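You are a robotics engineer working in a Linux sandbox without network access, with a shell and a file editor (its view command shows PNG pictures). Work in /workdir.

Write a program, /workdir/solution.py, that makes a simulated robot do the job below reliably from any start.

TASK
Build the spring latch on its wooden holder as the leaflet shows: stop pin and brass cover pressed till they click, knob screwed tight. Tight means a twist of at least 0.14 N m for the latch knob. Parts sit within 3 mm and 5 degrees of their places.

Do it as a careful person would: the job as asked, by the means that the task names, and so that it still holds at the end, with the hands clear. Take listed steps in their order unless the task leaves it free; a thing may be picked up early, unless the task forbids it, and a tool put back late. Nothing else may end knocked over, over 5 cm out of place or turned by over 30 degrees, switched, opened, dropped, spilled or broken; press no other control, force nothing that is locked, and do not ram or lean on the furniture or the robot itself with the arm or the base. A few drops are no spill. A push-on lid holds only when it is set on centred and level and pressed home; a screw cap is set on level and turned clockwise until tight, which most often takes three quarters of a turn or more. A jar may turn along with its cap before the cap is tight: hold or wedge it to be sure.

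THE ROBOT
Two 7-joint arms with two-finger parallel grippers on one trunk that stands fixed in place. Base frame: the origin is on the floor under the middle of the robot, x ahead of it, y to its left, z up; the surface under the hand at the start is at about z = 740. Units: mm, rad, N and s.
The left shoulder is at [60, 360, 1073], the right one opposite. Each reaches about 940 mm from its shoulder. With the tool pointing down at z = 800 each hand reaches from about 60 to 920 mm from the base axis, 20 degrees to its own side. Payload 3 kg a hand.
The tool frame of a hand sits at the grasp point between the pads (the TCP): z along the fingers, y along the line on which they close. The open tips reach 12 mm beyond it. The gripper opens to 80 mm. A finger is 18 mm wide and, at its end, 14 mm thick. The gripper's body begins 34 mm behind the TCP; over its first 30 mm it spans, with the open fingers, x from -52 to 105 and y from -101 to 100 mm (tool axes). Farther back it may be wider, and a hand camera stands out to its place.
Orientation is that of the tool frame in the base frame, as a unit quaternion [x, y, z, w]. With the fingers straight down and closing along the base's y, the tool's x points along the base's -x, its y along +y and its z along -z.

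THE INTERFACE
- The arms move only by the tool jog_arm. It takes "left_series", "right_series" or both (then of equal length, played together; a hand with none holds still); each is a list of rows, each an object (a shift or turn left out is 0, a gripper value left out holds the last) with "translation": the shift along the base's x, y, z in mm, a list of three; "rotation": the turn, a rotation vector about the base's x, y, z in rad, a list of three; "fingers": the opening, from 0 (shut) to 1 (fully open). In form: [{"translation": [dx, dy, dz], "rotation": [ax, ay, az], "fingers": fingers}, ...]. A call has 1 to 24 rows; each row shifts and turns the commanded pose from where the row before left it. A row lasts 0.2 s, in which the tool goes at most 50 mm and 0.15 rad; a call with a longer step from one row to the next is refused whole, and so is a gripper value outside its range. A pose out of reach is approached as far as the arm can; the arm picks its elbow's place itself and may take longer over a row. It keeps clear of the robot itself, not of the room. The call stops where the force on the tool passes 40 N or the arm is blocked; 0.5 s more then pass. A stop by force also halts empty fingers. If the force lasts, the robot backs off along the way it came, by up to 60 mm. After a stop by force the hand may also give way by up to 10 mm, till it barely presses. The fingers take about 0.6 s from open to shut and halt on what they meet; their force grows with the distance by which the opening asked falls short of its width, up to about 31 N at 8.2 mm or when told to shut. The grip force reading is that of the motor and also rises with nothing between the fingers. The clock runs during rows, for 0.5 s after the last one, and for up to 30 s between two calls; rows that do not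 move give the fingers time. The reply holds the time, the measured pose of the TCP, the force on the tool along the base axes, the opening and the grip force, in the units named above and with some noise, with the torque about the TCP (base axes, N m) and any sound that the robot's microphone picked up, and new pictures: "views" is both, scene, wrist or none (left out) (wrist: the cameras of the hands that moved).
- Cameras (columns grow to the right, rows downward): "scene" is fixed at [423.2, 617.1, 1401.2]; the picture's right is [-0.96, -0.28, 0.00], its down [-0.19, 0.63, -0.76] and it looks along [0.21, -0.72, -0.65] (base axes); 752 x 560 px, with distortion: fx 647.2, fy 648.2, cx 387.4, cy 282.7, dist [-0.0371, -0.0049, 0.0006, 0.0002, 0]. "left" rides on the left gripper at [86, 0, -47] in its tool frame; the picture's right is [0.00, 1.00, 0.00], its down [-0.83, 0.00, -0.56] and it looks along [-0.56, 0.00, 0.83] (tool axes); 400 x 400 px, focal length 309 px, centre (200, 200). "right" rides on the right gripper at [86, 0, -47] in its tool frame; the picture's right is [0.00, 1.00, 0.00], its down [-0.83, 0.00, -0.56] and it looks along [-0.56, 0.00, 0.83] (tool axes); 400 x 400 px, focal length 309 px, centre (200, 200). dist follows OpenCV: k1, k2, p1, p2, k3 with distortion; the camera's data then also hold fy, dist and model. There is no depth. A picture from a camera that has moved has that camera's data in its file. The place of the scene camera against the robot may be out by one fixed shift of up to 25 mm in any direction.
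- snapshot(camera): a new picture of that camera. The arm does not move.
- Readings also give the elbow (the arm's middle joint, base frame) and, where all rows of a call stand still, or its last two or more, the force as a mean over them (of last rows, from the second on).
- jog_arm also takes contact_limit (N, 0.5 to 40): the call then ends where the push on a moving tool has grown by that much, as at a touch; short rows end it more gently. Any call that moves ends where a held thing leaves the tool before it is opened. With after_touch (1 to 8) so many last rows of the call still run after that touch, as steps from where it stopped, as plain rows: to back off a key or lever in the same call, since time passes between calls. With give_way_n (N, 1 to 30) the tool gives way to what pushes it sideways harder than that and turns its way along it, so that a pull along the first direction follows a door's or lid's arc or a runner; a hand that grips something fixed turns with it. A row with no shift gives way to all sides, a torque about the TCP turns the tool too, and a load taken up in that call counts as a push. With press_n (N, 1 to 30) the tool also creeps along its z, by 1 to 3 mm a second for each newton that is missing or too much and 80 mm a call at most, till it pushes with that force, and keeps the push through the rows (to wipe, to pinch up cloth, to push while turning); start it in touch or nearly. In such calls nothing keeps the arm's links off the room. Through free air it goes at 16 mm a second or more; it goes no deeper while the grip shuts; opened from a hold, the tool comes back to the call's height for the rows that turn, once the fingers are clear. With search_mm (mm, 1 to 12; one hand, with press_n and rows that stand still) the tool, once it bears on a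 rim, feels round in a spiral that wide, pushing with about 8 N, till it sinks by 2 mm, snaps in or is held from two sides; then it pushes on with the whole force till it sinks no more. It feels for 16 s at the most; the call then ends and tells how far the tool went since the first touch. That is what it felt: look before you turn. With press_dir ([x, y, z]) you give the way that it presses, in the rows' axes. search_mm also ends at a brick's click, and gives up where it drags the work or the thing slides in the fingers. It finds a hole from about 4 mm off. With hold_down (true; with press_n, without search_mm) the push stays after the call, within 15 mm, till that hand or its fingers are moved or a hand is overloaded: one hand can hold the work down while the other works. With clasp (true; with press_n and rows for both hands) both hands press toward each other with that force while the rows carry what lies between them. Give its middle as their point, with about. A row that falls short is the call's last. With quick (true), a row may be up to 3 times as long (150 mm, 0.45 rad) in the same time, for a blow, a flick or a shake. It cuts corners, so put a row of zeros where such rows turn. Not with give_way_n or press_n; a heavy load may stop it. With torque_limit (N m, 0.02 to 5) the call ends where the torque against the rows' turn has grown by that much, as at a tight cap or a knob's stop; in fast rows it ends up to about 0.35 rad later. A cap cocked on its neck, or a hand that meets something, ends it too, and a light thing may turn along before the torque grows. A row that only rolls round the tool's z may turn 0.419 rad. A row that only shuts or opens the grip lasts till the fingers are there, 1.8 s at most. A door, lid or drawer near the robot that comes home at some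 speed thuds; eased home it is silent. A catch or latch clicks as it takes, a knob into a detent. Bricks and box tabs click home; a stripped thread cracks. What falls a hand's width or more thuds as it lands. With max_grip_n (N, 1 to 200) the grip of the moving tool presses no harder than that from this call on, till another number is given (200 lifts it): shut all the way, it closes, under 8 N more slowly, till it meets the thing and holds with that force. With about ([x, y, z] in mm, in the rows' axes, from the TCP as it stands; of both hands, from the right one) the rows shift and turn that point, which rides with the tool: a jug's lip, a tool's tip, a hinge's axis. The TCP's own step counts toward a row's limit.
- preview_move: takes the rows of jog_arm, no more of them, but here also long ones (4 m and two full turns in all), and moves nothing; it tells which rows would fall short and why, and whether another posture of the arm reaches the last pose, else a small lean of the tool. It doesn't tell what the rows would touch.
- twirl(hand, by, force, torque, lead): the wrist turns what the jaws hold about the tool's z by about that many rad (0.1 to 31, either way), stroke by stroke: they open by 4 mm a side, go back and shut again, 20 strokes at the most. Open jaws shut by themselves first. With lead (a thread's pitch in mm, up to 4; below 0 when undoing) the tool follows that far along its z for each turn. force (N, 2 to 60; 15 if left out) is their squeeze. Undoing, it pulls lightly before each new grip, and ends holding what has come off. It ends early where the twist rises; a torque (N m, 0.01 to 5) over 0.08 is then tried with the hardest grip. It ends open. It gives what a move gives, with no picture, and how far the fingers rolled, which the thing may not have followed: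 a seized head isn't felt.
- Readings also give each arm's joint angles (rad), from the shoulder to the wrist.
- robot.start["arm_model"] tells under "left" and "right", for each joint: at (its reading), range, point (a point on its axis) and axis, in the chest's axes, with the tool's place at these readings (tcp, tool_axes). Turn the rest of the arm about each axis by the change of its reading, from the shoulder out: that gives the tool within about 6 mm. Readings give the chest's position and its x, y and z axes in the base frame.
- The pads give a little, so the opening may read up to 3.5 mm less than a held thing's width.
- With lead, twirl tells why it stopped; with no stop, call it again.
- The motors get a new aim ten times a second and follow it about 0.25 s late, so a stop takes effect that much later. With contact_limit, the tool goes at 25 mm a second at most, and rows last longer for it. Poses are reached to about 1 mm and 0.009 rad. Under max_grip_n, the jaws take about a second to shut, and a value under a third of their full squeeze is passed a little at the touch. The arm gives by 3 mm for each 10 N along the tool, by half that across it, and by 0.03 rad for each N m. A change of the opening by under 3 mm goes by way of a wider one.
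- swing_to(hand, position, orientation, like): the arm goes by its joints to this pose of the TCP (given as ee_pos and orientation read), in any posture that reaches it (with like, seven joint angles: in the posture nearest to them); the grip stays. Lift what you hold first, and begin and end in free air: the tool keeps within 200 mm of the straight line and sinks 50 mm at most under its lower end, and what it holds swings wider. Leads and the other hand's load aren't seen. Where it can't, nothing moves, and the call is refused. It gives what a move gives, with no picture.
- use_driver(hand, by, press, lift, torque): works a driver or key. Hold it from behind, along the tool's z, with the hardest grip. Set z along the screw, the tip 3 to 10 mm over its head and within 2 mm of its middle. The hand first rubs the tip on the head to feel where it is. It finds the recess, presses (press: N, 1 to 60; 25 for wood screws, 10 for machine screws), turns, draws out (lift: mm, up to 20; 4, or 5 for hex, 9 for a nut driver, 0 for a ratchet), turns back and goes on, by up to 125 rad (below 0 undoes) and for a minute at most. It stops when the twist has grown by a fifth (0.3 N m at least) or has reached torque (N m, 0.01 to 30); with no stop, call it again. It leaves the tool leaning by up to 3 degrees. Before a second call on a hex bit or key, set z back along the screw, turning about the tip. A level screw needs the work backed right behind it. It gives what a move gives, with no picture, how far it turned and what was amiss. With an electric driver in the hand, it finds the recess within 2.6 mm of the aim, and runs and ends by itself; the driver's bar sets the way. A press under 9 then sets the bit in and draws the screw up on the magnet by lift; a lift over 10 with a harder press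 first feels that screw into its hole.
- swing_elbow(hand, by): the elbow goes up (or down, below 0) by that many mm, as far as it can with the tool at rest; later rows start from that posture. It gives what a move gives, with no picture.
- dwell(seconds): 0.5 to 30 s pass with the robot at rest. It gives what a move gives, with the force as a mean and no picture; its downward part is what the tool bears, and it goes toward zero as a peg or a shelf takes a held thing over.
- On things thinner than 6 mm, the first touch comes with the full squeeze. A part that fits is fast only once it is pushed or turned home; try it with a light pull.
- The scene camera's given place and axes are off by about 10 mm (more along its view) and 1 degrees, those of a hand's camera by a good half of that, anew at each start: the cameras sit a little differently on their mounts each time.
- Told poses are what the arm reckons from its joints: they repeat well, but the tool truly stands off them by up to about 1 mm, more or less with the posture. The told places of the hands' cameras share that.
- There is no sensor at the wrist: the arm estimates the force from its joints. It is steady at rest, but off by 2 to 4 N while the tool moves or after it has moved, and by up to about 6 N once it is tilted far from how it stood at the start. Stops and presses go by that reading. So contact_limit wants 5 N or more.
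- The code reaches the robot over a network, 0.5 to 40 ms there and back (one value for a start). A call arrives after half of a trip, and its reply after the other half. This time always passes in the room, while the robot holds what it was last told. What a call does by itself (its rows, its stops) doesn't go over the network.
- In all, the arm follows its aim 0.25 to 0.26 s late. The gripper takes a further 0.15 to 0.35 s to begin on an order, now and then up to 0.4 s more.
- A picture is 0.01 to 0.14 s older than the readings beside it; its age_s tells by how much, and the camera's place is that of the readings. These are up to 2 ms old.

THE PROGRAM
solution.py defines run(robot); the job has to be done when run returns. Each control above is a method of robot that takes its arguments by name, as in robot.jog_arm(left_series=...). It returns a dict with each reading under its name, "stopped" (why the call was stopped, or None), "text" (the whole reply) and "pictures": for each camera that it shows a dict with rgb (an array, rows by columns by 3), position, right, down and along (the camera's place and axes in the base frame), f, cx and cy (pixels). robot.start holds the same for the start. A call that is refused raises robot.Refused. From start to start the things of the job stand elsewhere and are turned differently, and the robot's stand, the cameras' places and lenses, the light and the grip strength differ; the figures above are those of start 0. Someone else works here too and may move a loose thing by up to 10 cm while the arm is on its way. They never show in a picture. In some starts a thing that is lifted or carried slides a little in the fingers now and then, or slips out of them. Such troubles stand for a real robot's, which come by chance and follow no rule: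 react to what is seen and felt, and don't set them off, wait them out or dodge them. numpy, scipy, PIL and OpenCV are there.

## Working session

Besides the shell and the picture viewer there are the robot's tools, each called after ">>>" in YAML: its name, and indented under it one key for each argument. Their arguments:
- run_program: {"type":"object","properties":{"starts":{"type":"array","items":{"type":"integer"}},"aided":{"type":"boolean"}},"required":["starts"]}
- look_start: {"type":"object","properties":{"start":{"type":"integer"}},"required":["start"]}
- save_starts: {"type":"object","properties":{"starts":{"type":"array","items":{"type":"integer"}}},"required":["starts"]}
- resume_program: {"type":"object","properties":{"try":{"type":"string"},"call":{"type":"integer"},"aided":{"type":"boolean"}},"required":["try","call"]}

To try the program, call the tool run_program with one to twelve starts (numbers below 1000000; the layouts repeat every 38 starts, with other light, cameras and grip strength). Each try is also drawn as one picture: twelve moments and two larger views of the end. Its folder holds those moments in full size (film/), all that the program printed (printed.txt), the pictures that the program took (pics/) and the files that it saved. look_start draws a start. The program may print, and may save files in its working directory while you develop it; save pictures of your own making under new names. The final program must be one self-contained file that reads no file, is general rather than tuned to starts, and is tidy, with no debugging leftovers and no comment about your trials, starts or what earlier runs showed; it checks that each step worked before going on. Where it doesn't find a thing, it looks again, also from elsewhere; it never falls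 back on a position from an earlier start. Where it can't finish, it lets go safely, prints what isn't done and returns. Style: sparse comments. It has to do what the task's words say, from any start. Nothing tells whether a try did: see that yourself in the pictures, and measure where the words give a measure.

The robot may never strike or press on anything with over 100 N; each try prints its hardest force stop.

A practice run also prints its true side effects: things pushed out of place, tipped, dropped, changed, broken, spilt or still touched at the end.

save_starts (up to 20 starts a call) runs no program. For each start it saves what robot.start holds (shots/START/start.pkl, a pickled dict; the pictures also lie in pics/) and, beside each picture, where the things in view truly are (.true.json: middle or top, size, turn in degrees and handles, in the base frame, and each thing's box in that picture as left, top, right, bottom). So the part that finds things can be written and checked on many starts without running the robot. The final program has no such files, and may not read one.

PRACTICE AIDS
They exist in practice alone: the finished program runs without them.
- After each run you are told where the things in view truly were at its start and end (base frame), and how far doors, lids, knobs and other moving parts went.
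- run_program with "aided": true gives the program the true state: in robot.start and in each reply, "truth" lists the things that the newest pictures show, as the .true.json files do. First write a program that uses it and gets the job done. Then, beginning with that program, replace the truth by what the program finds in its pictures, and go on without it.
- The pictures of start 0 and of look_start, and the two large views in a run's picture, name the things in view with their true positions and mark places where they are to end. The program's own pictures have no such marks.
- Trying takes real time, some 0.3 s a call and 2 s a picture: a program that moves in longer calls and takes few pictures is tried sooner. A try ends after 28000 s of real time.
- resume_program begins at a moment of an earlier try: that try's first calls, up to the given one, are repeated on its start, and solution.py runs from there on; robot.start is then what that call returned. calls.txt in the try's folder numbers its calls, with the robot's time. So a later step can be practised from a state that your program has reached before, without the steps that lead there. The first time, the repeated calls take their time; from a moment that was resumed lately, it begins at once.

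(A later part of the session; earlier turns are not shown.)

```bash
cd /workdir && head -c 29000 src/g_job.py
```

```text
# ---------------------------------------------------------------- handling

class Hands(Bench):
    """Taking things and setting them down."""

    def holds(self, thing, pose, **limits):
        return Holds(self.table, self.arms, thing, pose, **limits)

    def free_spots(self, thing, rests):
        return self.table.spots(thing, rests, [(WORK_ROOM, self.holder.pose)])

    def gets_there(self, plan, thing, *onward):
        """Whether the arm gets to the thing and, with it, to the further poses."""
        there = self.table.route(plan.arm, plan.arm.pose, plan.take)
        on = self.table.route(plan.arm, plan.take, onward[0], thing, inv(plan.grip @ plan.skew))
        return there and on and plan.arm.reaches([*there, *on, *onward[1:]])

    def choose(self, here, goal):
        for plan, afresh in itertools.product(here.plans(goal)[:8], (False, True)):
            self.make_way(plan.arm)
            if afresh:
                self.park(plan.arm)
                plan.arm.unwind()
            if self.gets_there(plan, here.thing, goal.way[-1] @ plan.leave, plan.leave):
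                return plan
        return None

    def choose_among(self, here, goals):
        return next(filter(None, (self.choose(here, goal) for goal in goals)), None)

    def reach(self, thing, plan):
        """Brings the open fingers round the thing; False if it turns out to lie otherwise than planned.

        A thing that was missed at a spot and then found there after all only shows badly from this side.
        """
        arm, views, others = plan.arm, [], self.others(thing)
        thing.pose = planned = plan.take @ inv(plan.grip @ plan.skew)
        over = move(*25 * unit(UP - plan.take[:3, 1] * plan.take[2, 1]))
        self.go(arm, self.table.raised(move(z=40) @ over @ plan.take))
        arm.open(plan.opening)
        for far in (True, False):
            view = arm.look()
            pose = fit(thing.shape, thing.pose, views + [view], (5, 5, 0.1, 0.03, 0.03, 8), (8, 5, 3, 2), others)
            if certainty(thing.kind, pose, [view], others) > 0.36:
                thing.pose, views = pose, views + [view]
            elif norm(thing.centre - thing.missed_at) > 5:
                thing.sure, thing.missed_at = False, thing.centre
                return False
            turned = len(views) and best_variant(thing.kind, [(v, thing.pose) for v in views], others)
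            if turned or norm(thing.pose[:3, 3] - planned[:3, 3]) > 6:
                thing.pose = variants(thing.kind, thing.pose)[turned]
                return False
            take = thing.pose @ plan.grip @ plan.skew
            take[2, 3] = plan.take[2, 3]
            if far:
                self.doubt(views, thing)
                arm.follow([move(z=max(0, arm.pose[2, 3] - take[2, 3] - 50)) @ over @ take, over @ take], 20)
        arm.settle(over @ take, 0.6)
        thing.known = False
        if arm.feel(take):
            if arm.pose[2, 3] > take[2, 3] + 3:
                thing.sure = False
                raise Setback(f"the fingers met something over the {thing.kind.name}")
            arm.rise(1.5)
        return True

    def take(self, thing, plan, slack=3):
        """Grips and lifts the thing; False if it turns out to lie otherwise than planned."""
        if not self.reach(thing, plan):
            return False
        arm = plan.arm
        arm.shut()
        if abs(arm.width - plan.width) > slack or arm.width < 4:
            arm.open(plan.opening)
            thing.sure = False
            raise Setback(f"the {thing.kind.name} wasn't gripped well")
        in_hand = inv(arm.pose) @ thing.pose
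        in_hand[1, 3] = inv(plan.grip)[1, 3]
        self.note_load(arm, thing, in_hand, thing.pose)
        arm.rise(10, 4)
        arm.follow([self.table.raised(arm.pose, thing, arm.in_hand)])
        return True

    def tug(self, thing):
        """Pinches a thing that the fingers get at only askew, and draws or lifts it to where they can take it."""
        def free(offset):
            tool = offset @ plan.take
            return (np.isfinite(plan.arm.strain(tool)) and self.table.room(plan.arm, tool, plan.opening, thing) > 0
                    and all(gap(thing.shape, offset @ thing.pose, *o) > min(3, gap(thing.shape, thing.pose, *o) - 0.5)
                            for o in self.table.obstacles(thing)))

        here = self.holds(thing, thing.pose, skew=True)
        plan = self.choose(here, here)
        if not plan:
            return False
        arm, on_table = plan.arm, lowest(thing.shape, thing.pose) < TABLE + 2
        pulls = [apply(turn(z=a), (d, 0, 0)) for a in range(0, 360, 20) for d in (25, 45, 70) if on_table]
        for pull in sorted(pulls, key=lambda pull: norm((thing.centre + pull)[:2] - MIDDLE)):
            if all(free(move(*pull * k / 5)) for k in range(1, 6)) and self.holds(thing, move(*pull) @ thing.pose).possible:
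                if self.reach(thing, plan):
                    before = arm.pose
                    arm.shut(12)
                    arm.feel(move(*pull) @ arm.pose, 4, 12)
                    thing.pose, thing.sure = arm.pose @ inv(before) @ thing.pose, False
                    arm.open(plan.opening)
                    arm.rise(30, 10)
                return True
        for pose in self.free_spots(thing, [thing.kind.resting(thing.pose)]):
            offset = pose @ inv(thing.pose)
            if here.open_way(False) and free(offset) and self.gets_there(plan, thing, offset @ plan.take):
                if self.take(thing, plan, slack=40):
                    self.put_down(arm, pose)
                    thing.sure = False
                return True
        return False

    @staticmethod
    def fit_load(arm, view, in_hand):
        return inv(view.tool) @ fit(arm.load.shape, view.tool @ in_hand, [view], (1, 0.5, 1, 0.5, 3, 1), (6, 4, 3, 2), axes=view.tool)

    def note_load(self, arm, thing, in_hand, taken_at):
        view = arm.look()
        arm.load, arm.grip_width, arm.in_hand, arm.taken_at = thing, arm.width, in_hand, taken_at
        arm.as_seen = self.fit_load(arm, view, in_hand)
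        arm.as_gripped = view, arm.as_seen, in_hand

    def see_load(self, arm, view):
        """Follows the load's sliding in the fingers, by how its picture has changed since it was gripped."""
        def clearest(view, options, handicaps):
            return options[np.argmax([support(thing.shape, view.tool @ T, view)[0] for T in options] - np.array(handicaps))]

        thing, (first, at_first, in_hand) = arm.load, arm.as_gripped
        slides = np.vstack([shifted(turn(y=a), x=(6, 1.5), z=(7.5, 1.5)) for a in range(-16, 17, 4)]) @ arm.as_seen
        score, _ = view.match(thing.shape, view.tool @ slides, 3, thing.kind.material)
        options = [arm.as_seen] + [self.fit_load(arm, view, start) for start in (arm.as_seen, slides[score.argmax()])]
        arm.as_seen = clearest(view, options, (0, 0.04, 0.1))
        at_first = clearest(first, [at_first, self.fit_load(arm, first, arm.as_seen)], (0, 0.02))
        arm.in_hand = arm.as_seen @ inv(at_first) @ in_hand
        thing.pose = view.tool @ arm.in_hand

    def see_work(self, view, base):
        """Refits the holder with all that is on it, then the thing that the next part goes onto."""
        def refit(thing, start, spread):
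            others = self.others(thing)
            pose = fit(thing.shape, start, [view], spread, (6, 4, 3, 2), others)
            share, length = support(thing.shape, pose, view, others)
            return pose if share > 0.5 and length > 40 else thing.pose

        if base.placed:
            change = refit(self.holder, self.holder.pose, (1.5, 1.5, 0.5, 0.01, 0.01, 0.5)) @ inv(self.holder.pose)
            for thing in self.table.things:
                if thing.placed:
                    thing.pose = change @ thing.pose
        if base is not self.holder:
            free = base.kind is BAR and not any(arm.anchored for arm in self.arms)
            start = slid(base.shape, base.pose, view, self.others(base), 8) if free else base.pose
            base.pose = refit(base, start, (1, 1, 0.02, 0.01, 0.01, 0.5))

    def hover(self, arm, base, place, heights):
        """Brings the load over its place on the base by sight; returns the tool's pose for that place."""
        self.go(arm, move(z=heights[0]) @ base.pose @ place @ inv(arm.in_hand))
        for height in heights[1:] + heights[-1:]:
            view = arm.look()
            self.see_load(arm, view)
            self.see_work(view, base)
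            leave = base.pose @ place @ inv(arm.in_hand)
            arm.follow([move(z=height) @ leave], 12)
        arm.settle(move(z=heights[-1]) @ leave)
        return leave

    def lower(self, arm, leave, rim=2.2):
        """Lowers the load into its place, feeling round if it stays on a rim; tells how far above the place it ends."""
        arm.feel(move(z=-1.5) @ leave, 2)
        if arm.pose[2, 3] > leave[2, 3] + rim:
            arm.press(9, search_mm=2)
        return arm.pose[2, 3] - leave[2, 3]

    def release(self, arm):
        thing = arm.load
        thing.pose = arm.pose @ arm.in_hand
        arm.open(arm.grip_width + 6)
        arm.rise(30, 10)

    def put_down(self, arm, pose):
        """Sets the load down at a pose on the table or the board."""
        thing = arm.load
        self.go(arm, move(z=20) @ pose @ inv(arm.in_hand))
        self.see_load(arm, arm.look())
        leave = pose @ inv(arm.in_hand)
        if norm(leave[:3, 3] - arm.pose[:3, 3]) > 50:
            raise Setback(f"the {arm.side} arm fell short")
        arm.feel(move(z=max(-1.5, TABLE + 1 - lowest(hand(arm.width), leave))) @ leave, 2.5, 6)
        self.release(arm)
        may_fall = thing.kind in TUMBLERS or lowest(thing.shape, pose) > TABLE + 1 or any(map(thing.kind.askew, (pose, arm.taken_at)))
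        thing.pose, thing.sure = pose, not may_fall

    def plan_relay(self, here, rests, goals):
        """A way to a free spot on the table: if possible, one from which the thing gets to one of the goals."""
        thing, options = here.thing, []
        for pose in self.free_spots(thing, rests) if here.possible else ():
            there = self.holds(thing, pose)
            if here.plans(there, 0):
                if not goals or any(there.plans(goal, 0) for goal in goals):
                    options.insert(0, there)
                    break
                if norm(pose[:3, 3] - thing.pose[:3, 3]) > 40 or thing.pose[2, 2] < -0.5 and thing.kind in TUMBLERS:
                    options.append(there)
        return self.choose_among(here, options[:4])

    def shift(self, thing, *goals):
        """Moves the thing to be out of the way or to be gripped anew. A leaning hand can stand it up on the board only."""
        kind, board, here = thing.kind, self.kit[0], self.holds(thing, thing.pose)
        tumbled, stands = max((thing.pose @ kind.twins)[:, 2, 2]) < (0.99 if kind.axis else 0.7), []
        rests = [kind.resting(turn(y=tilt)) for tilt in PUT_TILTS.get(kind, ())] or kind.rests
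        if (kind is KNOB or tumbled) and kind in STANDS and board.sure:
            stands = [self.holds(thing, pose) for pose in board.pose @ STANDS[kind] if norm(pose - thing.pose) > 9]
        elif tumbled and kind is COVER:
            stands = [self.holds(thing, pose) for pose in itertools.islice(self.free_spots(thing, rests[:1]), 24)]
        plan = self.choose_among(here, stands) or self.plan_relay(here, rests, (*goals, *stands) if tumbled else goals)
        if plan and self.take(thing, plan):
            arm, pose = plan.arm, plan.leave @ inv(plan.grip)
            if kind is KNOB and lowest(thing.shape, pose) > TABLE + 5:
                place = inv(board.pose) @ pose
                if self.lower(arm, self.hover(arm, board, place, (30, 10)), 3) > 3:
                    raise Setback("the knob didn't go into its board")
                self.release(arm)
                thing.pose, thing.known = board.pose @ place, True
            else:
                self.put_down(arm, pose)
        return bool(plan)

    def hand_over(self, bar):
        """Rights a bar that lies on its side: the right hand takes it from the left one by its other pair of faces."""
        left, right = self.arms
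        side_up, grip = MEETING @ turn(x=90), move(62) @ FLIP @ DOWN @ turn(y=-12) @ move(z=-7)
        goals = [self.holds(bar, side_up @ T, only=left, keep_out=[(RIGHT_SIDE, move(z=-40) @ MEETING)]) for T in (np.eye(4), FLIP)]
        plan = self.choose_among(self.holds(bar, bar.pose), goals)
        spot = next((pose for pose in self.free_spots(bar, BAR.rests[:1])
                     if right.strain(pose @ grip) < 2.5 and self.table.room(right, pose @ grip, 24, bar) > 5), None)
        if not plan or spot is None:
            return self.shift(bar, *goals)
        if self.take(bar, plan):
            roll = about(MEETING[:3, 3], turn(x=-45))
            self.go(left, roll @ plan.leave)
            right.open(60)
            self.travel(right, roll @ side_up @ grip @ move(z=-50))
            met = right.feel(roll @ side_up @ grip)
            right.shut()
            if met or abs(right.width - plan.width) > 3:
                right.open(60)
                right.follow([right.pose @ move(z=-50)])
                raise Setback("the bar wasn't handed over")
            left.open(40)
            self.note_load(right, bar, inv(grip), spot)
            left.follow([left.pose @ move(z=-50)], 20)
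            self.put_down(right, spot)
            bar.sure = False
        return True

    def bring(self, thing, base, place, lean=33, **limits):
        """Takes the thing so that it can go to its place on the base; returns the arm and the place as it suits the grip."""
        sought, limits = [thing], dict(limits, lean=lean)
        for _ in range(12):
            if not thing.sure and not self.search(thing):
                raise Stuck(f"the {thing.kind.name} wasn't found")
            for other in self.table.loose(*sought):
                if not other.sure and not self.search(other):
                    sought.append(other)
            if not thing.sure:
                continue
            if thing.kind in TUMBLERS and thing.pose[2, 2] < 0.99 and not thing.known:
                self.inspect(thing, thing.pose)
                continue
            pose = base.pose @ place
            goal = self.holds(thing, pose, **limits)
            plan = not thing.kind.askew(thing.pose) and self.choose(self.holds(thing, thing.pose), goal)
            if plan:
                fitting = inv(base.pose) @ plan.leave @ inv(plan.grip)
                if self.take(thing, plan):
                    return plan.arm, fitting
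            elif not thing.known:
                self.inspect(thing, thing.pose)
            elif not goal.possible:
                if not self.clear(thing, pose, **limits):
                    break
            elif thing.kind is BAR and abs(thing.pose[2, 2]) < 0.5 and self.hand_over(thing):
                continue
            elif not (self.shift(thing, goal) or self.clear(thing, thing.pose) or self.tug(thing)
                      or self.clear(thing, thing.pose, skew=True)):
                break
        thing.known = False
        raise Setback(f"the {thing.kind.name} couldn't be taken")

    def clear(self, thing, pose, **limits):
        """Sees to a loose thing that keeps the hands from holding the thing at this pose; False if there is none."""
        def distance(other):
            return min(gap(thing.shape, offset @ pose, other.shape, other.pose, 150) for offset in (np.eye(4), *limits.get("way", ())))

        near = sorted((t for t in self.table.loose(thing) if distance(t) < 150), key=distance)[:4]
        for group in itertools.chain([()], *(itertools.combinations(near, n) for n in (1, 2, 4))):
            if Holds(self.table.without(group), self.arms, thing, pose, **limits).possible:
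                for other in group:
                    if not other.sure:
                        other.pose = other.pose if self.search(other) else None
                    elif not other.known:
                        self.inspect(other, other.pose)
                    elif not (self.shift(other) or self.tug(other)):
                        continue
                    return True
                if not group:
                    break
        return False


# ---------------------------------------------------------------- the job

class Job(Hands):
    def verify(self, arm, thing, base, place):
        """Looks whether the thing sits in its place, from a second side if in doubt."""
        thing.pose, thing.placed = base.pose @ place, True
        views = [arm.look()]
        while True:
            self.see_work(views[-1], base)
            thing.pose, others = base.pose @ place, self.others(thing)
            seen = fit(thing.shape, thing.pose, views, (1, 1, 1, 2, 2, 2), (6, 4, 3, 2), others)
            shown, off = support(thing.shape, seen, views[-1], others)[0] > 0.4, inv(thing.pose) @ seen
            if shown and norm(off[:3, 3]) < 3 and norm(rotvec(off)) < 5:
                return
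            if len(views) > 2:
                thing.pose, thing.sure, thing.placed = seen, False, False
                raise Setback(f"the {thing.kind.name} doesn't sit in its place")
            views.append(self.look_at(thing.centre, 110, unlike=views))

    def insert(self, thing, base, place, clear):
        arm, place = self.bring(thing, base, place)
        for _ in range(3):
            if self.lower(arm, self.hover(arm, base, place, (clear + 25, clear + 3))) < 2.5:
                self.release(arm)
                return self.verify(arm, thing, base, place)
        raise Setback(f"the {thing.kind.name} didn't go in")

    def lay_spring(self, spring, plate):
        """Its coils hide where it ends, so it is felt onto the stop and against the left posts before it goes down."""
        arm, place = self.bring(spring, plate, move(-9.5, 0, 15.7))
        along = plate.pose[:3, 0]
        over_stop = self.hover(arm, plate, move(7.5) @ place, (45, 20))
        arm.feel(move(z=-3) @ over_stop, 1.5, 6)
        on_stop = arm.pose[2, 3]
        arm.rise(3)
        if not arm.feel(move(*-16 * along) @ arm.pose, 1.5, 6):
            raise Setback("the spring didn't meet the posts")
        posts = move(z=on_stop - over_stop[2, 3]) @ move(*along * ((arm.pose - over_stop)[:3, 3] @ along)) @ over_stop
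        for back in (1.2, 0.4, 2):
            arm.settle(move(*back * along) @ move(z=3) @ posts)
            arm.feel(move(*back * along) @ move(z=-5) @ posts, 1.5, 6)
            if arm.pose[2, 3] < on_stop - 1.8:
                self.release(arm)
                return self.verify(arm, spring, plate, place)
            arm.rise(4)
        raise Setback("the spring didn't go in")

    def slide_bar(self, bar, plate):
        """The far end can't be seen and may droop, so it is tried higher up if it meets the guide."""
        way = [move(*plate.pose[:3, 0] * d) for d in (40, 80, 130)]
        arm, place = self.bring(bar, plate, BAR_PLACE, way=way)
        for y, z in ((0, 1), (0, 6), (0, 11), (0, -4), (4, 3), (-4, 3)):
            self.hover(arm, plate, move(130, y, z) @ place, (30, 0))
            tools = [plate.pose @ move(*offset) @ place @ inv(arm.in_hand)
                     for offset in ((130, y, z), (108, y, z), (100, 0, 0), (65, 0, 0), (30, 0, 0), (0, 0, 0))]
            met = next((k for k in range(1, len(tools)) if arm.feel(tools[k], 4, 15)), None)
            if not met:
                arm.settle(tools[-1], 0.7)
                self.release(arm)
                return self.verify(arm, bar, plate, place)
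            if any(arm.feel(tool, 4, 25) for tool in tools[met - 1::-1]):
                self.release(arm)
                raise Stuck("the bar is jammed in the guides")
        raise Setback("the bar doesn't slide in")

    def snap(self, arm, base, place, clear):
        """Presses the load into its place till it clicks, gripping it higher up if it doesn't."""
        thing, arm.heard = arm.load, ""
        for _ in range(3):
            leave = self.hover(arm, base, place, (clear + 25, clear + 2))
            arm.feel(move(z=-1.5) @ leave, 2)
            arm.press_on(11)
            if not arm.clicked and arm.pose[2, 3] > leave[2, 3] + 4.6:
                arm.press(10, search_mm=2)
            if arm.clicked or arm.pose[2, 3] < leave[2, 3] + 4.6:
                break
            arm.jog([STILL] * 3)
            arm.rise(3, 1)
        else:
            raise Setback(f"the {thing.kind.name} didn't go in")
        arm.load, thing.pose = None, base.pose @ place
        for again in range(3):
            if again:
                arm.settle(move(z=2 * again) @ leave)
                arm.shut()
            for force in (17, 24):
                arm.press_on(force)
            arm.press(8)
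            arm.open(arm.grip_width + 6)
            if arm.clicked:
                break
        arm.rise(30, 10)
        thing.sure = thing.placed = arm.clicked
        if not arm.clicked:
            raise Setback(f"the {thing.kind.name} didn't click")

    def steady(self, arm, bar, plate):
        """Grips the bar by its free end, from the side away from the other hand, and brings it to its place."""
        holds = self.holds(bar, bar.pose, only=arm, keep_out=[(LEFT_SIDE, self.holder.pose)])
        plans = holds.plans(holds, 0)
        if not plans:
            raise Setback("the bar's end is out of reach")
        grip, error = inv(bar.pose) @ plans[0].take, BAR_PLACE[0, 3] - (inv(plate.pose) @ bar.pose)[0, 3]
        self.travel(arm, bar.pose @ move(25, 0, 25) @ grip)
        arm.open(plans[0].opening)
        self.see_work(arm.look(), self.holder)
        arm.settle(move(z=15) @ bar.pose @ grip, 0.4)
        if arm.feel(bar.pose @ grip):
            raise Setback("the fingers met something over the bar")
        arm.shut()
        arm.anchored = True
        if abs(error) > 1:
            before = arm.pose[:3, 3]
            arm.feel(move(*error * bar.pose[:3, 0]) @ arm.pose, 2, 10)
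            bar.pose = move(*(arm.pose[:3, 3] - before) * (1, 1, 0)) @ bar.pose

    def set_pin(self, pin, bar, plate):
        """The pin's hole overhangs the guide, so the other hand keeps the bar from being levered out."""
        left, right = self.arms
        while self.clear(bar, bar.pose, only=right, keep_out=[(LEFT_SIDE, self.holder.pose)]):
            pass
        _, place = self.bring(pin, bar, PIN_PLACE, only=left, keep_out=[(RIGHT_SIDE, self.holder.pose)], margin=1.2)
        self.go(left, move(z=40) @ bar.pose @ place @ inv(left.in_hand))
        self.see_work(left.look(), bar)
        self.steady(right, bar, plate)
        self.snap(left, bar, place, 6.5)
        right.open(24)
        right.rise(30, 10)

    def set_cover(self, cover, plate):
        arm, place = self.bring(cover, plate, move(z=3))
        self.snap(arm, plate, place, 26)

    def start_thread(self, arm, plate, place):
        """Sets the knob on and turns it without letting go; it has caught if it sinks, or holds against a light pull."""
        leave = self.hover(arm, plate, place, (13, 12.5))
        free = arm.force[2]
        arm.feel(move(z=3) @ leave, 1.5, 6)
        if arm.pose[2, 3] > leave[2, 3] + 8.5:
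            return False
        arm.press(6)
        touch = arm.pose
        arm.roll(-150, press_n=6, press_dir=[0, 0, -1])
        if arm.pose[2, 3] < touch[2, 3] - 0.25:
            return True
        for _ in range(7):
            arm.jog([{"translation": [0, 0, 1.5]}] + [STILL] * 3)
            if arm.force[2] < free - 3:
                arm.feel(move(z=touch[2, 3] - arm.pose[2, 3]) @ arm.pose, 1.5, 12)
                return True
        return False

    @staticmethod
    def tighten(arm, frame):
        """Grips the knob along the slot, gives it a last hard turn and leaves the bar in its place."""
        tool = min((frame @ turn(z=a) @ DOWN for a in (90, -90)), key=lambda T: arm.strain(T) + arm.strain(T @ turn(z=30)))
        arm.follow(arm.sweep(arm.pose, tool))
        arm.settle(tool)
        arm.shut()
        arm.jog([{"rotation": [0, 0, -0.04]}] * 10, torque_limit=0.3)
        arm.settle(move(*(tool - arm.pose)[:2, 3]) @ arm.pose, 0.4)
        arm.open(42)

    def screw(self, knob, bar, plate):
        way = [about((bar.pose @ KNOB_PLACE)[:3, 3], turn(z=-a)) for a in range(30, 151, 30)]
        arm, place = self.bring(knob, bar, KNOB_PLACE, way=way, lean=0)
        for _ in range(4):
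            self.hover(arm, bar, place, (35,))
            through_slot = inv(plate.pose) @ bar.pose @ place
            through_slot[1, 3] /= 3
            if self.start_thread(arm, plate, through_slot):
                break
        else:
            raise Setback("the knob didn't catch its thread")
        arm.load, knob.pose, knob.placed = None, bar.pose @ place, True
        middle = (plate.pose + self.holder.pose) / 2 @ BAR_PLACE @ KNOB_PLACE
        seat, rolled = move(*middle[:2, 3], (knob.pose @ inv(arm.in_hand))[2, 3]), 0
        for _ in range(10):
            with suppress(Setback):
                over = move(z=max(0, 5.5 - rolled / 6.3)) @ seat
                arm.open(42)
                arm.settle(over @ turn(z=yaw_of(arm.pose @ DOWN)) @ DOWN)
                reply = arm.note(self.robot.twirl(hand=arm.side, by=11, force=15, torque=0.18, lead=1))
                rolled += reply["fingers rolled"]
                over[2, 3] = arm.pose[2, 3]
                if "torque" in str(reply["stopped"]):
                    self.tighten(arm, over @ turn(z=yaw_of(plate.pose)))
                    if rolled > 25 or reply["fingers rolled"] < 1:
                        return arm.rise(30, 10)
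        raise Stuck("the knob doesn't get tight")

    def steps(self):
        _, plate, cover, bar, knob, first, second, pin, spring = self.kit
        return {
            "finding the parts": self.get_bearings,
            "plate": lambda: self.insert(plate, self.holder, move(z=18.2), 9),
            "left guide": lambda: self.insert(first, plate, move(-42, 0, 16), 16),
            "right guide": lambda: self.insert(second, plate, move(42, 0, 16), 16),
            "spring": lambda: self.lay_spring(spring, plate),
            "bar": lambda: self.slide_bar(bar, plate),
            "stop pin": lambda: self.set_pin(pin, bar, plate),
            "cover": lambda: self.set_cover(cover, plate),
            "knob": lambda: self.screw(knob, bar, plate),
        }

    def attempt(self, step):
        for _ in range(10):
            try:
                return step()
            except (Setback, self.robot.Refused) as trouble:
                reason = str(trouble)
                self.recover()
        raise Stuck(reason)

    def recover(self):
        """Frees both hands and lifts them clear; a load goes back to where it was taken from."""
        for arm in sorted(self.arms, key=lambda a: bool(a.load)):
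            for _ in range(3):
                with suppress(Setback, self.robot.Refused):
                    if arm.anchored:
                        arm.open(24)
                    arm.follow([self.table.raised(arm.pose, arm.load, arm.in_hand)], 10)
                    if arm.load:
                        self.put_down(arm, arm.taken_at)
                    break


def run(robot):
    job = Job(robot)
    to_do = job.steps()
    try:
        for name, step in list(to_do.items()):
            job.attempt(step)
            del to_do[name]
    except Stuck as reason:
        job.recover()
        print(f"Stopped: {reason}. Not done: {', '.join(to_do)}.")
    for arm in job.arms:
        with suppress(Setback, robot.Refused):
            job.park(arm)
```

```bash
cd /workdir && tail -c +29001 src/g_job.py
```

```text
(no output)
```

```bash
cd /workdir && cat src/b_parts.py && cat dev/ed.py dev/st.py && sed -n 715,770p runs/052_start163/log.txt | cut -c1-260
```

```text
# ---------------------------------------------------------------- the things

UP = (0, 0, 1)
DOWN = turn(y=180)
ALONG_X = turn(y=90)
ACROSS = turn(z=90)
FLIP = turn(z=180)


class Kind:
    """A sort of thing: its shape, what it is made of, its turns onto itself, the ways it can lie, its axis if round."""

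    def __init__(self, name, shape, material, twins=(np.eye(4),), rests=(), axis=None):
        self.name, self.shape, self.material, self.axis = name, shape, material, axis
        self.twins = [turn(**{axis: a}) @ T for a in range(0, 360, 15) for T in twins] if axis else list(twins)
        self.rests, self.grips, self.pinches = [self.resting(R) for R in (np.eye(4), *rests)], [], []
        self.screen = shape

    def resting(self, R):
        corners = apply(R, self.shape.corners)
        return move(*-apply(R, self.shape.centre)[:2], -corners[:, 2].min()) @ R

    def yaws(self, rest, step):
        period = next((a for a in (15, 90, 180) if self.alike(rest, turn(z=a) @ rest)), 360)
        return np.arange(0, period, step)

    def tip(self, pose):
        """The least turn (degrees) that makes the thing lie in one of its ways."""
        ups = np.array([pose[:3, :3] @ (rest @ twin)[2, :3] for rest in self.rests for twin in self.twins])
        up = ups[ups[:, 2].argmax()]
        return unit(np.cross(up, UP)) * np.degrees(np.arccos(min(up[2], 1)))

    def askew(self, pose):
        return self.axis != "z" and norm(self.tip(pose)) > 2

    def alike(self, a, b, degrees=1.0):
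        return any(norm(rotvec(inv(a @ twin) @ b)) < degrees for twin in self.twins)

    def hold(self, spot, width, leans, turned=np.eye(4), cost=0.0, depths=(0, 4, 7.5), edges=(0, 4.5, -4.5), lifts=True):
        """Adds grips (cost, tool in the thing's frame, width) on a spot: from above, closing along y, or turned from that."""
        sides = (0,) if self.alike(np.eye(4), FLIP) else (0, 180)
        for side, lean, depth, edge in itertools.product(sides, leans, depths, edges):
            tool = move(*spot) @ turned @ turn(z=side) @ DOWN @ turn(y=lean) @ move(edge, 0, -depth)
            (self.grips if lifts else self.pinches).append((cost + 0.1 * depth + 0.1 * abs(edge), tool, width))


def both(*angles):
    return angles + tuple(-a for a in angles)


def post_rings():
    return [level(33.7, 50.3, 13.5, y, z) for y, z in ((16.4, 3), (16.4, 15.1), (14.5, 18.8))]


HOLDER = Kind("wooden holder", Shape(
    [box(-59.6, 59.6, -41.9, 41.9, 0, 18.2)]
    + [lathe([(3, 18.2), (3, 23), (1.5, 27.3)], s * 38, s * 28, 16) for s in (1, -1)]
    + mirrored([box(-11.5, 11.5, 41.9, 63.6, 0, 3), lathe([(4.5, 3), (4.5, 5.9)], 0, 54.2, 16)], xs=(1,))), "wood",
    [np.eye(4), FLIP])
PLATE = Kind("plate", Shape(
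    [box(-55, 55, -35, 35, 0, 3), box(-29.7, 11, -11.9, 11.9, 3, 4.7), box(14.7, 17.3, -7.9, 7.9, 3, 7.5)]
    + mirrored([box(-29.7, 11, 11.9, 14.1, 3, 10.8)], xs=(1,))
    + mirrored([post_rings(), box(33.7, 35.55, 9.1, 13.5, 3, 18.8), box(48.5, 50.3, 9.1, 13.5, 3, 18.8),
                box(50.8, 53.9, 16.5, 20.9, 3, 7.9)]),
    [(circle(3.65, 3, x, y, 16), UP) for x in (38, -38) for y in (28, -28)]), "dark")
GUIDE = Kind("guide", Shape(
    [[square(-6, 12.1, 12.1), square(-5, 13, 13), square(5, 13, 13), square(6, 12.1, 12.1)]],
    [(square(s * 6, 8.1, 8.1), (s, 0, 0)) for s in (1, -1)], step=1.5), "nylon",
    [turn(x=a) @ F for a in (0, 90, 180, 270) for F in (np.eye(4), FLIP)], [ALONG_X])
SPRING = Kind("spring", Shape([apply(ALONG_X, lathe([(11, -23), (11, 23)]))], step=1.5), "coils",
              [np.eye(4), FLIP], [ALONG_X], "x")
BAR = Kind("bar", Shape(
    [[square(-80, 3.2, 3.2), square(-75.4, 6, 6), square(71.7, 6, 6), square(80, 3.2, 3.2)]],
    [(circle(r, 6 * s, x, 0, 16), (0, 0, s)) for x, r in ((-67.9, 3.2), (17.4, 3.45)) for s in (1, -1)]), "steel",
    [np.eye(4), turn(x=180)], [turn(x=90)])
PIN = Kind("stop pin", Shape([lathe([(6.9, 6.2), (6.9, 18.4), (5.4, 20)]), lathe([(1.7, 0), (2.55, 1.5), (2.55, 6.2)], n=16)],
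                             step=1), "brass", rests=[ALONG_X, turn(y=180)], axis="z")
COVER = Kind("cover", Shape(
    [box(-50, 50, -18.8, 18.8, 26, 28)] + mirrored([box(-50, 50, 16.8, 18.8, 0, 26)], xs=(1,)),
    [(level(-4.2, 33.8, -7.2, 7.2, 27 + s), (0, 0, s)) for s in (1, -1)]), "brass",
    rests=[ALONG_X, turn(y=-90), turn(x=90), turn(x=-90), turn(x=180)])
KNOB = Kind("knob", Shape([lathe([(5.9, 20.1), (13.8, 24.3), (13.8, 34.6), (9, 38.6), (0.5, 40)], n=32),
                           lathe([(5.9, 5.9), (5.9, 20.1)]), lathe([(0.5, 0), (2.7, 1.8), (2.7, 5.9)], n=16)],
                          step=1, creases=False), "dark", rests=[turn(y=66), ALONG_X, turn(y=178)], axis="z")
BOARD = Kind("knob board", Shape([box(-50, 50, -28, 28, 0, 18)],
                                 [(circle(6.7, 18, -24.2), UP), (circle(3.45, 18, 26.1), UP)]), "wood")
LEAFLET = Kind("leaflet", Shape([[level(-210, 210, 0, 3, 0), level(-210, 210, 135, 138, 265)]], step=6), "paper")
NEIGHBOUR = Shape([box(-330, 115, 46, 300, 0, 32), box(-330, 115, 61, 300, 0, 44),
                   [level(158, 350, 108, 300, 0), level(288, 350, 108, 300, 265)]], step=10)
WORK_ROOM = Shape([box(-100, 100, -75, 75, 0, 60), box(0, 235, -35, 35, 0, 60)], step=10)
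LEFT_SIDE = Shape([[level(-400, 15, -300, 300, 60), level(-400, 75, -300, 300, 400)]], step=30)
RIGHT_SIDE = Shape([box(0, 400, -300, 300, 60, 400)], step=30)
TUMBLERS = (PIN, KNOB)
PUT_TILTS = {GUIDE: (0, 14, 90), PIN: (0, 90, 105, 118), KNOB: (0, 66, 90, 105, 118)}
SOCKET = move(26.1, 0, 12.1)
STANDS = {KNOB: [SOCKET], PIN: [move(0, y, 18) for y in (0, 14, -14)]}
MEETING = move(520, 0, 930)
BAR_PLACE, PIN_PLACE, KNOB_PLACE = move(5.2, 0, 16), move(-67.9, 0, -0.2), move(17.4, 0, 0.1)
COVER.screen = Shape([box(-50, -4.2, -18.8, 18.8, 26, 28), box(33.8, 50, -18.8, 18.8, 26, 28)]
                     + mirrored([box(-50, 50, 7.2, 18.8, 26, 28), COVER.shape.solids[1]], xs=(1,)))

LEANS = (0,) + both(12, 22, 32)
STEEP = LEANS + both(40, 45, 51, 90)
ANY = STEEP + both(66, 78, 105, 120, 135, 143, 150, 165) + (180,)
SKEWS = [turn(x=x) @ turn(z=z) for x in (0, 8, -8, 16, -16) for z in (0, 90) + both(15, 30, 50, 70)]
PLATE.hold((-2, 0, 8.3), 28.3, LEANS, depths=(7.5, 9))
for x in (42, -42):
    PLATE.hold((x, 0, 11), 32.6, LEANS, cost=4, depths=(4, 7.5))
    for y in (13, -13):
        PLATE.hold((x, y, 16), 16.6, LEANS, turned=ACROSS, cost=2, depths=(7.5,), lifts=False)
for z, cost in ((8.5, 0), (11, 1.5), (13, 3)):
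    GUIDE.hold((0, 0, z), 25.5, STEEP, cost=cost, depths=(7.5,))
    GUIDE.hold((0, 0, z), 11.7, STEEP, turned=ACROSS, cost=cost + 0.6, depths=(7.5,))
GUIDE.hold((0, 0, 0), 25.5, both(12, 22, 32, 40, 45), cost=4, depths=(10.5, 13.5), edges=(0, 3, -3))
SPRING.hold((0, 0, 0), 21.6, STEEP, depths=(8.5,))
for x in (12, -12):
    SPRING.hold((x, 0, 0), 21.6, LEANS, cost=2, depths=(8.5,))
SPRING.hold((0, 0, 0), 45.5, STEEP, turned=ACROSS, cost=3, depths=(4, 7.5))
BAR.hold((0, 0, 0), 11.8, LEANS, cost=1, depths=(7.5, 9))
for x in (0, 25, -25, 60, -60):
    BAR.hold((x, 0, 0), 11.8, LEANS[:5], turned=turn(x=90), cost=abs(x) / 20, depths=(7.5,), edges=(0,))
for x, cost in ((60, 0), (30, 1.5), (-30, 1.5), (-60, 2)):
    BAR.hold((x, 0, 0), 11.8, (0,) + (both(12, 22) if abs(x) < 60 else both(12)), cost=cost, depths=(6.5, 7.5), edges=(0,))
    BAR.hold((x, 0, 0), 11.8, LEANS, cost=cost, depths=(7.5, 9), lifts=False)
for x in (0, 18, -18, 36, -36):
    COVER.hold((x, 0, 20), 37.5, LEANS, cost=abs(x) / 18)
    COVER.hold((x, 0, 8), 37.5, LEANS, turned=DOWN, cost=abs(x) / 18, depths=(4,))
    for s in (1, -1):
        COVER.hold((x, 13 * s, 14), 28, LEANS, turned=turn(x=-90 * s), cost=abs(x) / 18, depths=(4,))
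for s in (1, -1):
    end = {"leans": (0,) + both(45, 52), "turned": turn(y=90 * s), "cost": 3, "depths": (4, 7.5), "edges": (0,)}
    COVER.hold((36 * s, 0, 14), 37.5, **end)
    for y in (11, -11):
        COVER.hold((36 * s, y, 14), 28, **dict(end, turned=end["turned"] @ ACROSS))
PIN.hold((0, 0, 13), 13.5, ANY)
PIN.hold((0, 0, 13.5), 13.5, LEANS[1:] + both(40, 43, 46, 90, 134, 140), cost=0.5, depths=(9,))
KNOB.hold((0, 0, 29.3), 27.6, ANY)
PIN.hold((0, 0, 13), 13.5, both(*range(60, 121, 3)), depths=(7.5, 9.5), lifts=False)
KNOB.hold((0, 0, 29.3), 27.6, both(*range(36, 97, 6)), depths=(7.5, 11), lifts=False)


@lru_cache(maxsize=None)
def hand(width):
    """The room that the gripper takes up, in the tool frame."""
    w = width / 2
    finger = [box(-8.8, 8.8, w, w + 14.3, -6, 12.3),
              [level(-9, 9, w + a, w + b, z) for a, b, z in ((8, 15, -6), (12, 27, -21), (12, 27, -36))]]
    return Shape(mirrored(finger, xs=(1,)) + [box(-33, 33, -101, 101, -110, -35), box(-53, 0, -50, 50, -200, -43),
                                               box(0, 99, -45, 45, -120, -48), box(0, 53, -50, 50, -200, -120)], step=4)


@lru_cache(maxsize=None)
def fingers(width):
    """Both fingers in the tool frame."""
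    def finger(near, far):
        return [level(-x, x, width / 2 + a, width / 2 + b, z) for x, a, b, z in zip((6.1, 8.8, 8.8), near, far, (11.7, 9, -5.7))]

    pad, back = finger((0, 0, 0), (9.3, 9.1, 8.1)), finger((9.3, 9.1, 8.1), (13.6, 13.8, 14.6))
    shank = [back[-1]] + [level(-8.8, 8.8, width / 2 + 15, width / 2 + 26, z) for z in (-20.8, -36)]
    return Shape(mirrored([pad, back, shank[:2], shank[1:]], xs=(1,)), step=1.5)
B,C,D,E,F,G=['/workdir/src/'+x for x in 'b_parts.py c_vision.py d_arm.py e_plan.py f_job.py g_job.py'.split()]
W='/workdir/dev/watch.py'; HK='/workdir/dev/hook.py'
def sub(f,a,b,n=1):
    s=open(f).read(); assert s.count(a)>=1,(f,a); open(f,'w').write(s.replace(a,b) if n==0 else s.replace(a,b,n))
def between(f,a,b,new):
    s=open(f).read(); i=s.index(a); j=s.index(b,i+1) if b else len(s); open(f,'w').write(s[:i]+new+s[j:])
exec(open('/workdir/dev/g1.py').read())
class Rb: start={'chest position':[0,0,1073],'arm_model':{'left':{'point':[[60,360,0]]},'right':{'point':[[60,-360,0]]}}}
def job(run,n):
    R=getlog(run)['states'][n]; J=Job(Rb)
    for t,(_,p,s,pl) in zip(J.table.things,R['things']): t.pose,t.sure,t.placed=p,s,pl
    J.tape,J.leaflet=R['tape'],R['leaflet']; J.table.walls=[(LEAFLET.shape,J.leaflet),(NEIGHBOUR,move(J.holder.pose[0,3],J.tape,TABLE))]; J.table.bounds=R['bounds']
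    return J
  inspect bar True [529. 188. 746.] tilt 90 v273 tip 0 res [(0.88, 529, 188, 746)]
  plan bar [529. 188. 746.] tilt 90 None
  plan bar [529. 188. 746.] tilt 90 None
  plan bar [529. 188. 746.] tilt 90 (4.9, 'left', 'lean', array([0., 0.]), array([-0.,  0.]), 'yaw', -54, 0, 'open', 23.8, 'skew', array([0., 0., 0.]), 'at', array([60. , -7.5,  0. ]), 'to', array([460. ,   0. , 937.5]))
      #1321 jog_a l {'contac': 7} [-155.4 -211.3   12.1] F [-0.4  0.8  1.5] w 24.1   
      #1322 jog_a l {'max_gr': 60} [-155.5 -211.3   12.1] F [0.3 0.9 1.9] w 11.9   
    take bar True moved [-0.3  0.  -0.1  0. ] rates [0.83, 0.9]
      #1331 jog_a r {'contac': 7} [  84.9 -122.1  193.8] F [ 1.6  1.7 -0.6] w 60.5   
      #1332 jog_a r {'max_gr': 60} [  84.8 -122.2  193.6] F [ 0.8  1.2 -0. ] w 11.9   
    v278 load moved [-0.3  0.1  0.  -0.  -0.1 -0. ] rate 0.20
      #1340 jog_a r {'contac': 6} [ -81.7 -210.5   13.7] F [-1.3 -0.8  2.7] w 11.9   
  NOTE hand_over True [549.9 193.7 746. ]
  stock bar:[547 192 746]
  inspect bar True [550.1 193.5 746. ] tilt 90 v281 tip 0 res [(0.78, 550, 194, 746)]
  plan bar [550.1 193.5 746. ] tilt 90 None
  plan bar [550.1 193.5 746. ] tilt 90 (5.1, 'left', 'lean', array([-0.,  0.]), array([-0., -0.]), 'yaw', 30, 0, 'open', 23.8, 'skew', array([0., 0., 0.]), 'at', array([-60. ,  -7.5,   0. ]), 'to', array([460. ,   0. , 937.5]))
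      #1357 jog_a l {'contac': 7} [ -84.3 -206.2   13.3] F [-0.  -0.2  1.1] w 24.1   
      #1358 jog_a l {'max_gr': 60} [ -84.3 -206.2   13.2] F [ 1.2 -0.3  1.4] w 11.5   
    take bar True moved [ 0.4  0.1  0.  -0. ] rates [0.9, 0.96]
      #1367 jog_a r {'contac': 7} [  83.8 -122.3  194.7] F [0.1 2.  0.9] w 59.8   
      #1368 jog_a r {'max_gr': 60} [  84.3 -121.8  194.2] F [ 1.   2.1 -0.1] w 11.9   
    v286 load moved [-0.3  0.1 -0.5  0.   0.7  0.1] rate 0.29
  SETBACK #1376 the right arm fell short
    v287 load moved [ 0. -0.  0.  0. -0.  0.] rate 0.27
  SETBACK #1381 the right arm fell short
    v288 load moved [ 0. -0.  0.  0. -0.  0.] rate 0.25
  SETBACK #1385 the right arm fell short
    v289 load moved [ 0. -0.  0.  0. -0.  0.] rate 0.18
  SETBACK #1389 the right arm fell short
== step 5 at call 1389 clock 1847.0 [ 1.2 -1.  -1.1] [ 2.9 -1.7 -1.6]
  inspect bar False [546.6 185.9 819.6] tilt False v291 tip False res [(0.11, 602, 280, 771)]
  stock bar:None
  inspect bar False [451.6  23.7 746. ] tilt False v294 tip False res [(0.42, 448, 14, 748)]
  inspect bar False [450.1  66.4 746. ] tilt False v296 tip False res [(0.4, 448, 61, 748)]
  inspect bar False [546.6 185.9 819.6] tilt False v298 tip False res [(0.08, 602, 273, 770)]
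  stock bar:None
  inspect bar False [748.3  32.  746. ] tilt False v301 tip False res [(0.21, 712, 37, 779)]
  inspect bar False [451.  271.1 746. ] tilt False v303 tip False res [(0.23, 439, 265, 747)]
      #1422 jog_a l {} [-220.1 -254.9  233.5] F [-0.9  0.9  0.1] w 49.7  {'heard': 'thud'} 
  stock bar:None
  inspect bar False [974.5 346.8 746. ] tilt False v313 tip False res [(0.34, 994, 350, 753)]
  inspect bar True [903.9 153.2 746. ] tilt 90 v316 tip 0 res [(0.62, 901, 175, 746), (0.73, 904, 153, 746)]
  plan bar [903.9 153.2 746. ] tilt 90 None
  plan bar [903.9 153.2 746. ] tilt 90 None
  plan bar [903.9 153.2 746. ] tilt 90 None
  shift bar False [903.9 153.2 746. ]
  NOTE hand_over False [903.9 153.2 746. ]
  shift bar False [903.9 153.2 746. ]
  plan bar [903.9 153.2 746. ] tilt 90 None
  NOTE tug bar False [0. 0. 0.]
  SETBACK #1438 the bar couldn't be taken
    v317 load moved [ 0. -0.  0.  0. -0.  0.] rate 0.01
      #1445 jog_a r {'contac': 6} [ -82.  -210.9   13.8] F [-0.4 -0.4 -1. ] w 79.8   
== step 5 at call 1447 clock 2002.0 [ 1.2 -1.1 -1.1] [ 1.2  0.8 -0.3]
  plan bar [549.9 193.7 746. ] tilt 0 (2.6, 'right', 'lean', array([ 0., -0.]), array([ 0. , -0.1]), 'yaw', 30, 90, 'open', 23.8, 'skew', array([0., 0., 0.]), 'at', array([60. , -0. ,  7.5]), 'to', array([705.8,  14.8, 782.9]))
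      #1454 jog_a r {'contac': 7} [ -83.4 -207.1   12.5] F [ 0.8 -1.4  0.2] w 23.4   
```

```bash
cd /workdir && cat dev/hook.py 2>/dev/null | head -80; ls dev; cat dev/lg.sh; grep -n "hold no" runs/052_start166/log.txt | head -3 | cut -c1-400
```

```text
# ===== development hook =====
import pickle, base64, time, traceback, sys
np.set_printoptions(suppress=True, precision=1, linewidth=220, legacy='1.25')
LOG = []; JOB = [None]; CALLS = [0]; OUT = []
_print = print
def say(*a):
    OUT.append(' '.join(str(x) for x in a))
def print(*a):
    say('PRINT', *a); _print(*a)
def d6(a, b):
    T = inv(a) @ b
    return np.r_[T[:3, 3], rotvec(T)]
def state():
    return [(t.kind.name, None if t.pose is None else t.pose.copy(), t.sure, t.placed) for t in JOB[0].table.things]
def flush():
    for e in LOG:
        if 'things' not in e:
            e['things'] = state(); e['mount'] = e.pop('camera').mount.copy()
class Spy:
    def __init__(s, r): s.r = r; s.start = r.start; s.Refused = r.Refused
    def __getattr__(s, name):
        f = getattr(s.r, name)
        def call(**k):
            flush()
            try:
                o = f(**k)
            except s.r.Refused as e:
                say('   REFUSED', name, e); raise
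            finally:
                CALLS[0] += 1
            if name != 'preview_move':
                side = k.get('hand') or ('left' if 'left_series' in k else 'right')
                opt = {a[:6]: b for a, b in k.items() if not a.endswith('series') and a not in ('views', 'press_dir', 'hand')}
                extra = {a: b for a, b in o.items() if not a.startswith(('left', 'right', 'chest', 'stopped')) and a not in ('stops so far', 'text', 'pictures', 'clock', 'stopped', 'truth', 'arm_model')}
                if opt or extra or o['stopped']:
                    J = JOB[0]; H = J.holder.pose if J.holder.sure else np.eye(4)
                    say(f'      #{CALLS[0]} {name[:5]} {side[0]}', opt, apply(inv(H), o[side + '_ee_pos']), 'F', H[:3, :3].T @ o[side + '_force'], 'w', o[side + '_width'], ('T%.2f' % o[side + '_wrist_torque'][2] if 'torque' in opt else ''), extra or '', (o['stopped'] or '').split('):')[-1][:30])
            elif 'fall short' in o['text']: say('      preview:', o['text'][:200].replace('\n', ' '))
            if o.get('truth'): s.truth = o['truth']
            return o
        return call
_view = Arm.view
def view(self, picture):
    v = _view(self, picture)
    fr = sys._getframe(1); fr = fr.f_back if fr.f_code.co_name in ('look', '<listcomp>') else fr
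    v.n = len(LOG)
    LOG.append(dict(tag=fr.f_code.co_name, call=CALLS[0], side=self.side, camera=self.camera, grey=self.camera.grey, tool=v.tool, width=v.width,
                    pic=dict(rgb=picture['rgb'], f=picture['f'], cx=picture['cx'], cy=picture['cy']),
                    load=self.load and JOB[0].table.things.index(self.load), truth=self.readings.get('truth')))
    return v
Arm.view = view
def watch(cls, name, after, before=lambda *a, **k: None):
    if not hasattr(cls, name): return
    f = getattr(cls, name)
    def g(*a, **k):
        b = None
        try: b = before(*a, **k)
        except Exception as e: say('HOOKERR', name, e)
        r = f(*a, **k)
        try: after(b, r, *a, **k)
        except Exception as e: say('HOOKERR', name, e)
        return r
    setattr(cls, name, g)
_init = Setback.__init__
def _sb(self, *a): say('  SETBACK', f'#{CALLS[0]}', *a); _init(self, *a)
Setback.__init__ = _sb
exec(WATCH)
_attempt = Job.attempt; STEP = [-1]; STATES = {}
def attempt(self, step):
    STEP[0] += 1; n = STEP[0]
    if RESUME and n < RESUME['n']: return
    def logged():
        say(f'== step {n} at call {CALLS[0]} clock {self.readings["clock"]}', *[np.array(self.readings[s + '_joint angles'][:3]) for s in ('left', 'right')])
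        st = dict(n=n, call=CALLS[0], things=state(), cams=[(a.camera.mount.copy(), a.camera.grey) for a in self.arms], tape=self.tape, leaflet=self.leaflet,
                     start={k: self.robot.start[k] for k in ('arm_model', 'chest position', 'left_joint angles', 'right_joint angles')}, bounds=self.table.bounds)
        STATES[next(k for k in range(n, 999, 10) if k not in STATES)] = st
        if n > LAST: raise SystemExit
        step()
P1.pkl
P2.pkl
bars.pkl
base.py
base2.py
build.py
bv.py
bv2.py
bv3.py
cal0.pkl
cal1.pkl
cal10.pkl
cal11.pkl
cal2.pkl
cal3.pkl
cal4.pkl
cal5.pkl
cal6.pkl
cal7.pkl
cal8.pkl
cal9.pkl
crop.py
drop.py
ds.py
e1.py
e2.py
e3.py
e4.py
e5.py
e6.py
ed.py
f1.py
f2.py
f3.py
f4.py
g1.py
g2.py
g3.py
g4.py
h1.py
h2.py
h3.py
h4.py
hook.py
lay.py
lay.txt
lay0.pkl
lay1.pkl
lay10.pkl
lay11.pkl
lay2.pkl
lay3.pkl
lay4.pkl
lay5.pkl
lay6.pkl
lay7.pkl
lay8.pkl
lay9.pkl
leaf.png
lg.sh
lib.py
m0.png
m1.png
m1.py
m2.png
m2.py
m3.png
m3.py
m4.py
m5.py
met.py
mont.py
p1.py
p2.py
p3.py
p4.py
p5.py
prof.py
q1.py
r1.py
r2.py
show.py
sl.py
sp.py
st.py
sum.py
t1.py
t1b.py
t2.py
t3.py
t3s.py
t4.py
t5.py
t6.py
v.png
v1.png
v2.png
watch.py
x.py
#!/bin/bash
# lg.sh RUNDIR STEP [n] [jog]
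F='holder moved|load moved \[[-0. ]*\]'; [ -z "$4" ] && F="$F|#[0-9]+ (jog|twirl)"
awk "/== step $2/,0" /workdir/runs/$1/log.txt | grep -vE "$F" | sed -E "s/  */ /g; s/array|np.float64|jog_a|[()',]//g; s/\[ /[/g; s/skew \[0. 0. 0.\]//; s/the force on the tool changed/STOP/; s/-0\. /0. /g" | cut -c1-175 | head -${3:-30}
135:      #362 twirl r {'by': 11, 'force': 15, 'torque': 0.18, 'lead': 1} [91.2  3.3 63.9] F [ 0.6 -0.2  0.2] w 0.6 T-0.17 {'fingers rolled': 0.0, 'strokes': 0} the jaws are shut, and hold no
136:      #374 twirl r {'by': 11, 'force': 15, 'torque': 0.18, 'lead': 1} [87.6  1.7 65. ] F [0.2 1.3 0.8] w 0.0 T-0.05 {'fingers rolled': 0.0, 'strokes': 0} the jaws are shut, and hold no
137:      #386 twirl r {'by': 11, 'force': 15, 'torque': 0.18, 'lead': 1} [87.5  1.8 65.1] F [0.1 0.9 0.4] w 0.0 T-0.13 {'fingers rolled': 0.0, 'strokes': 0} the jaws are shut, and hold no
```

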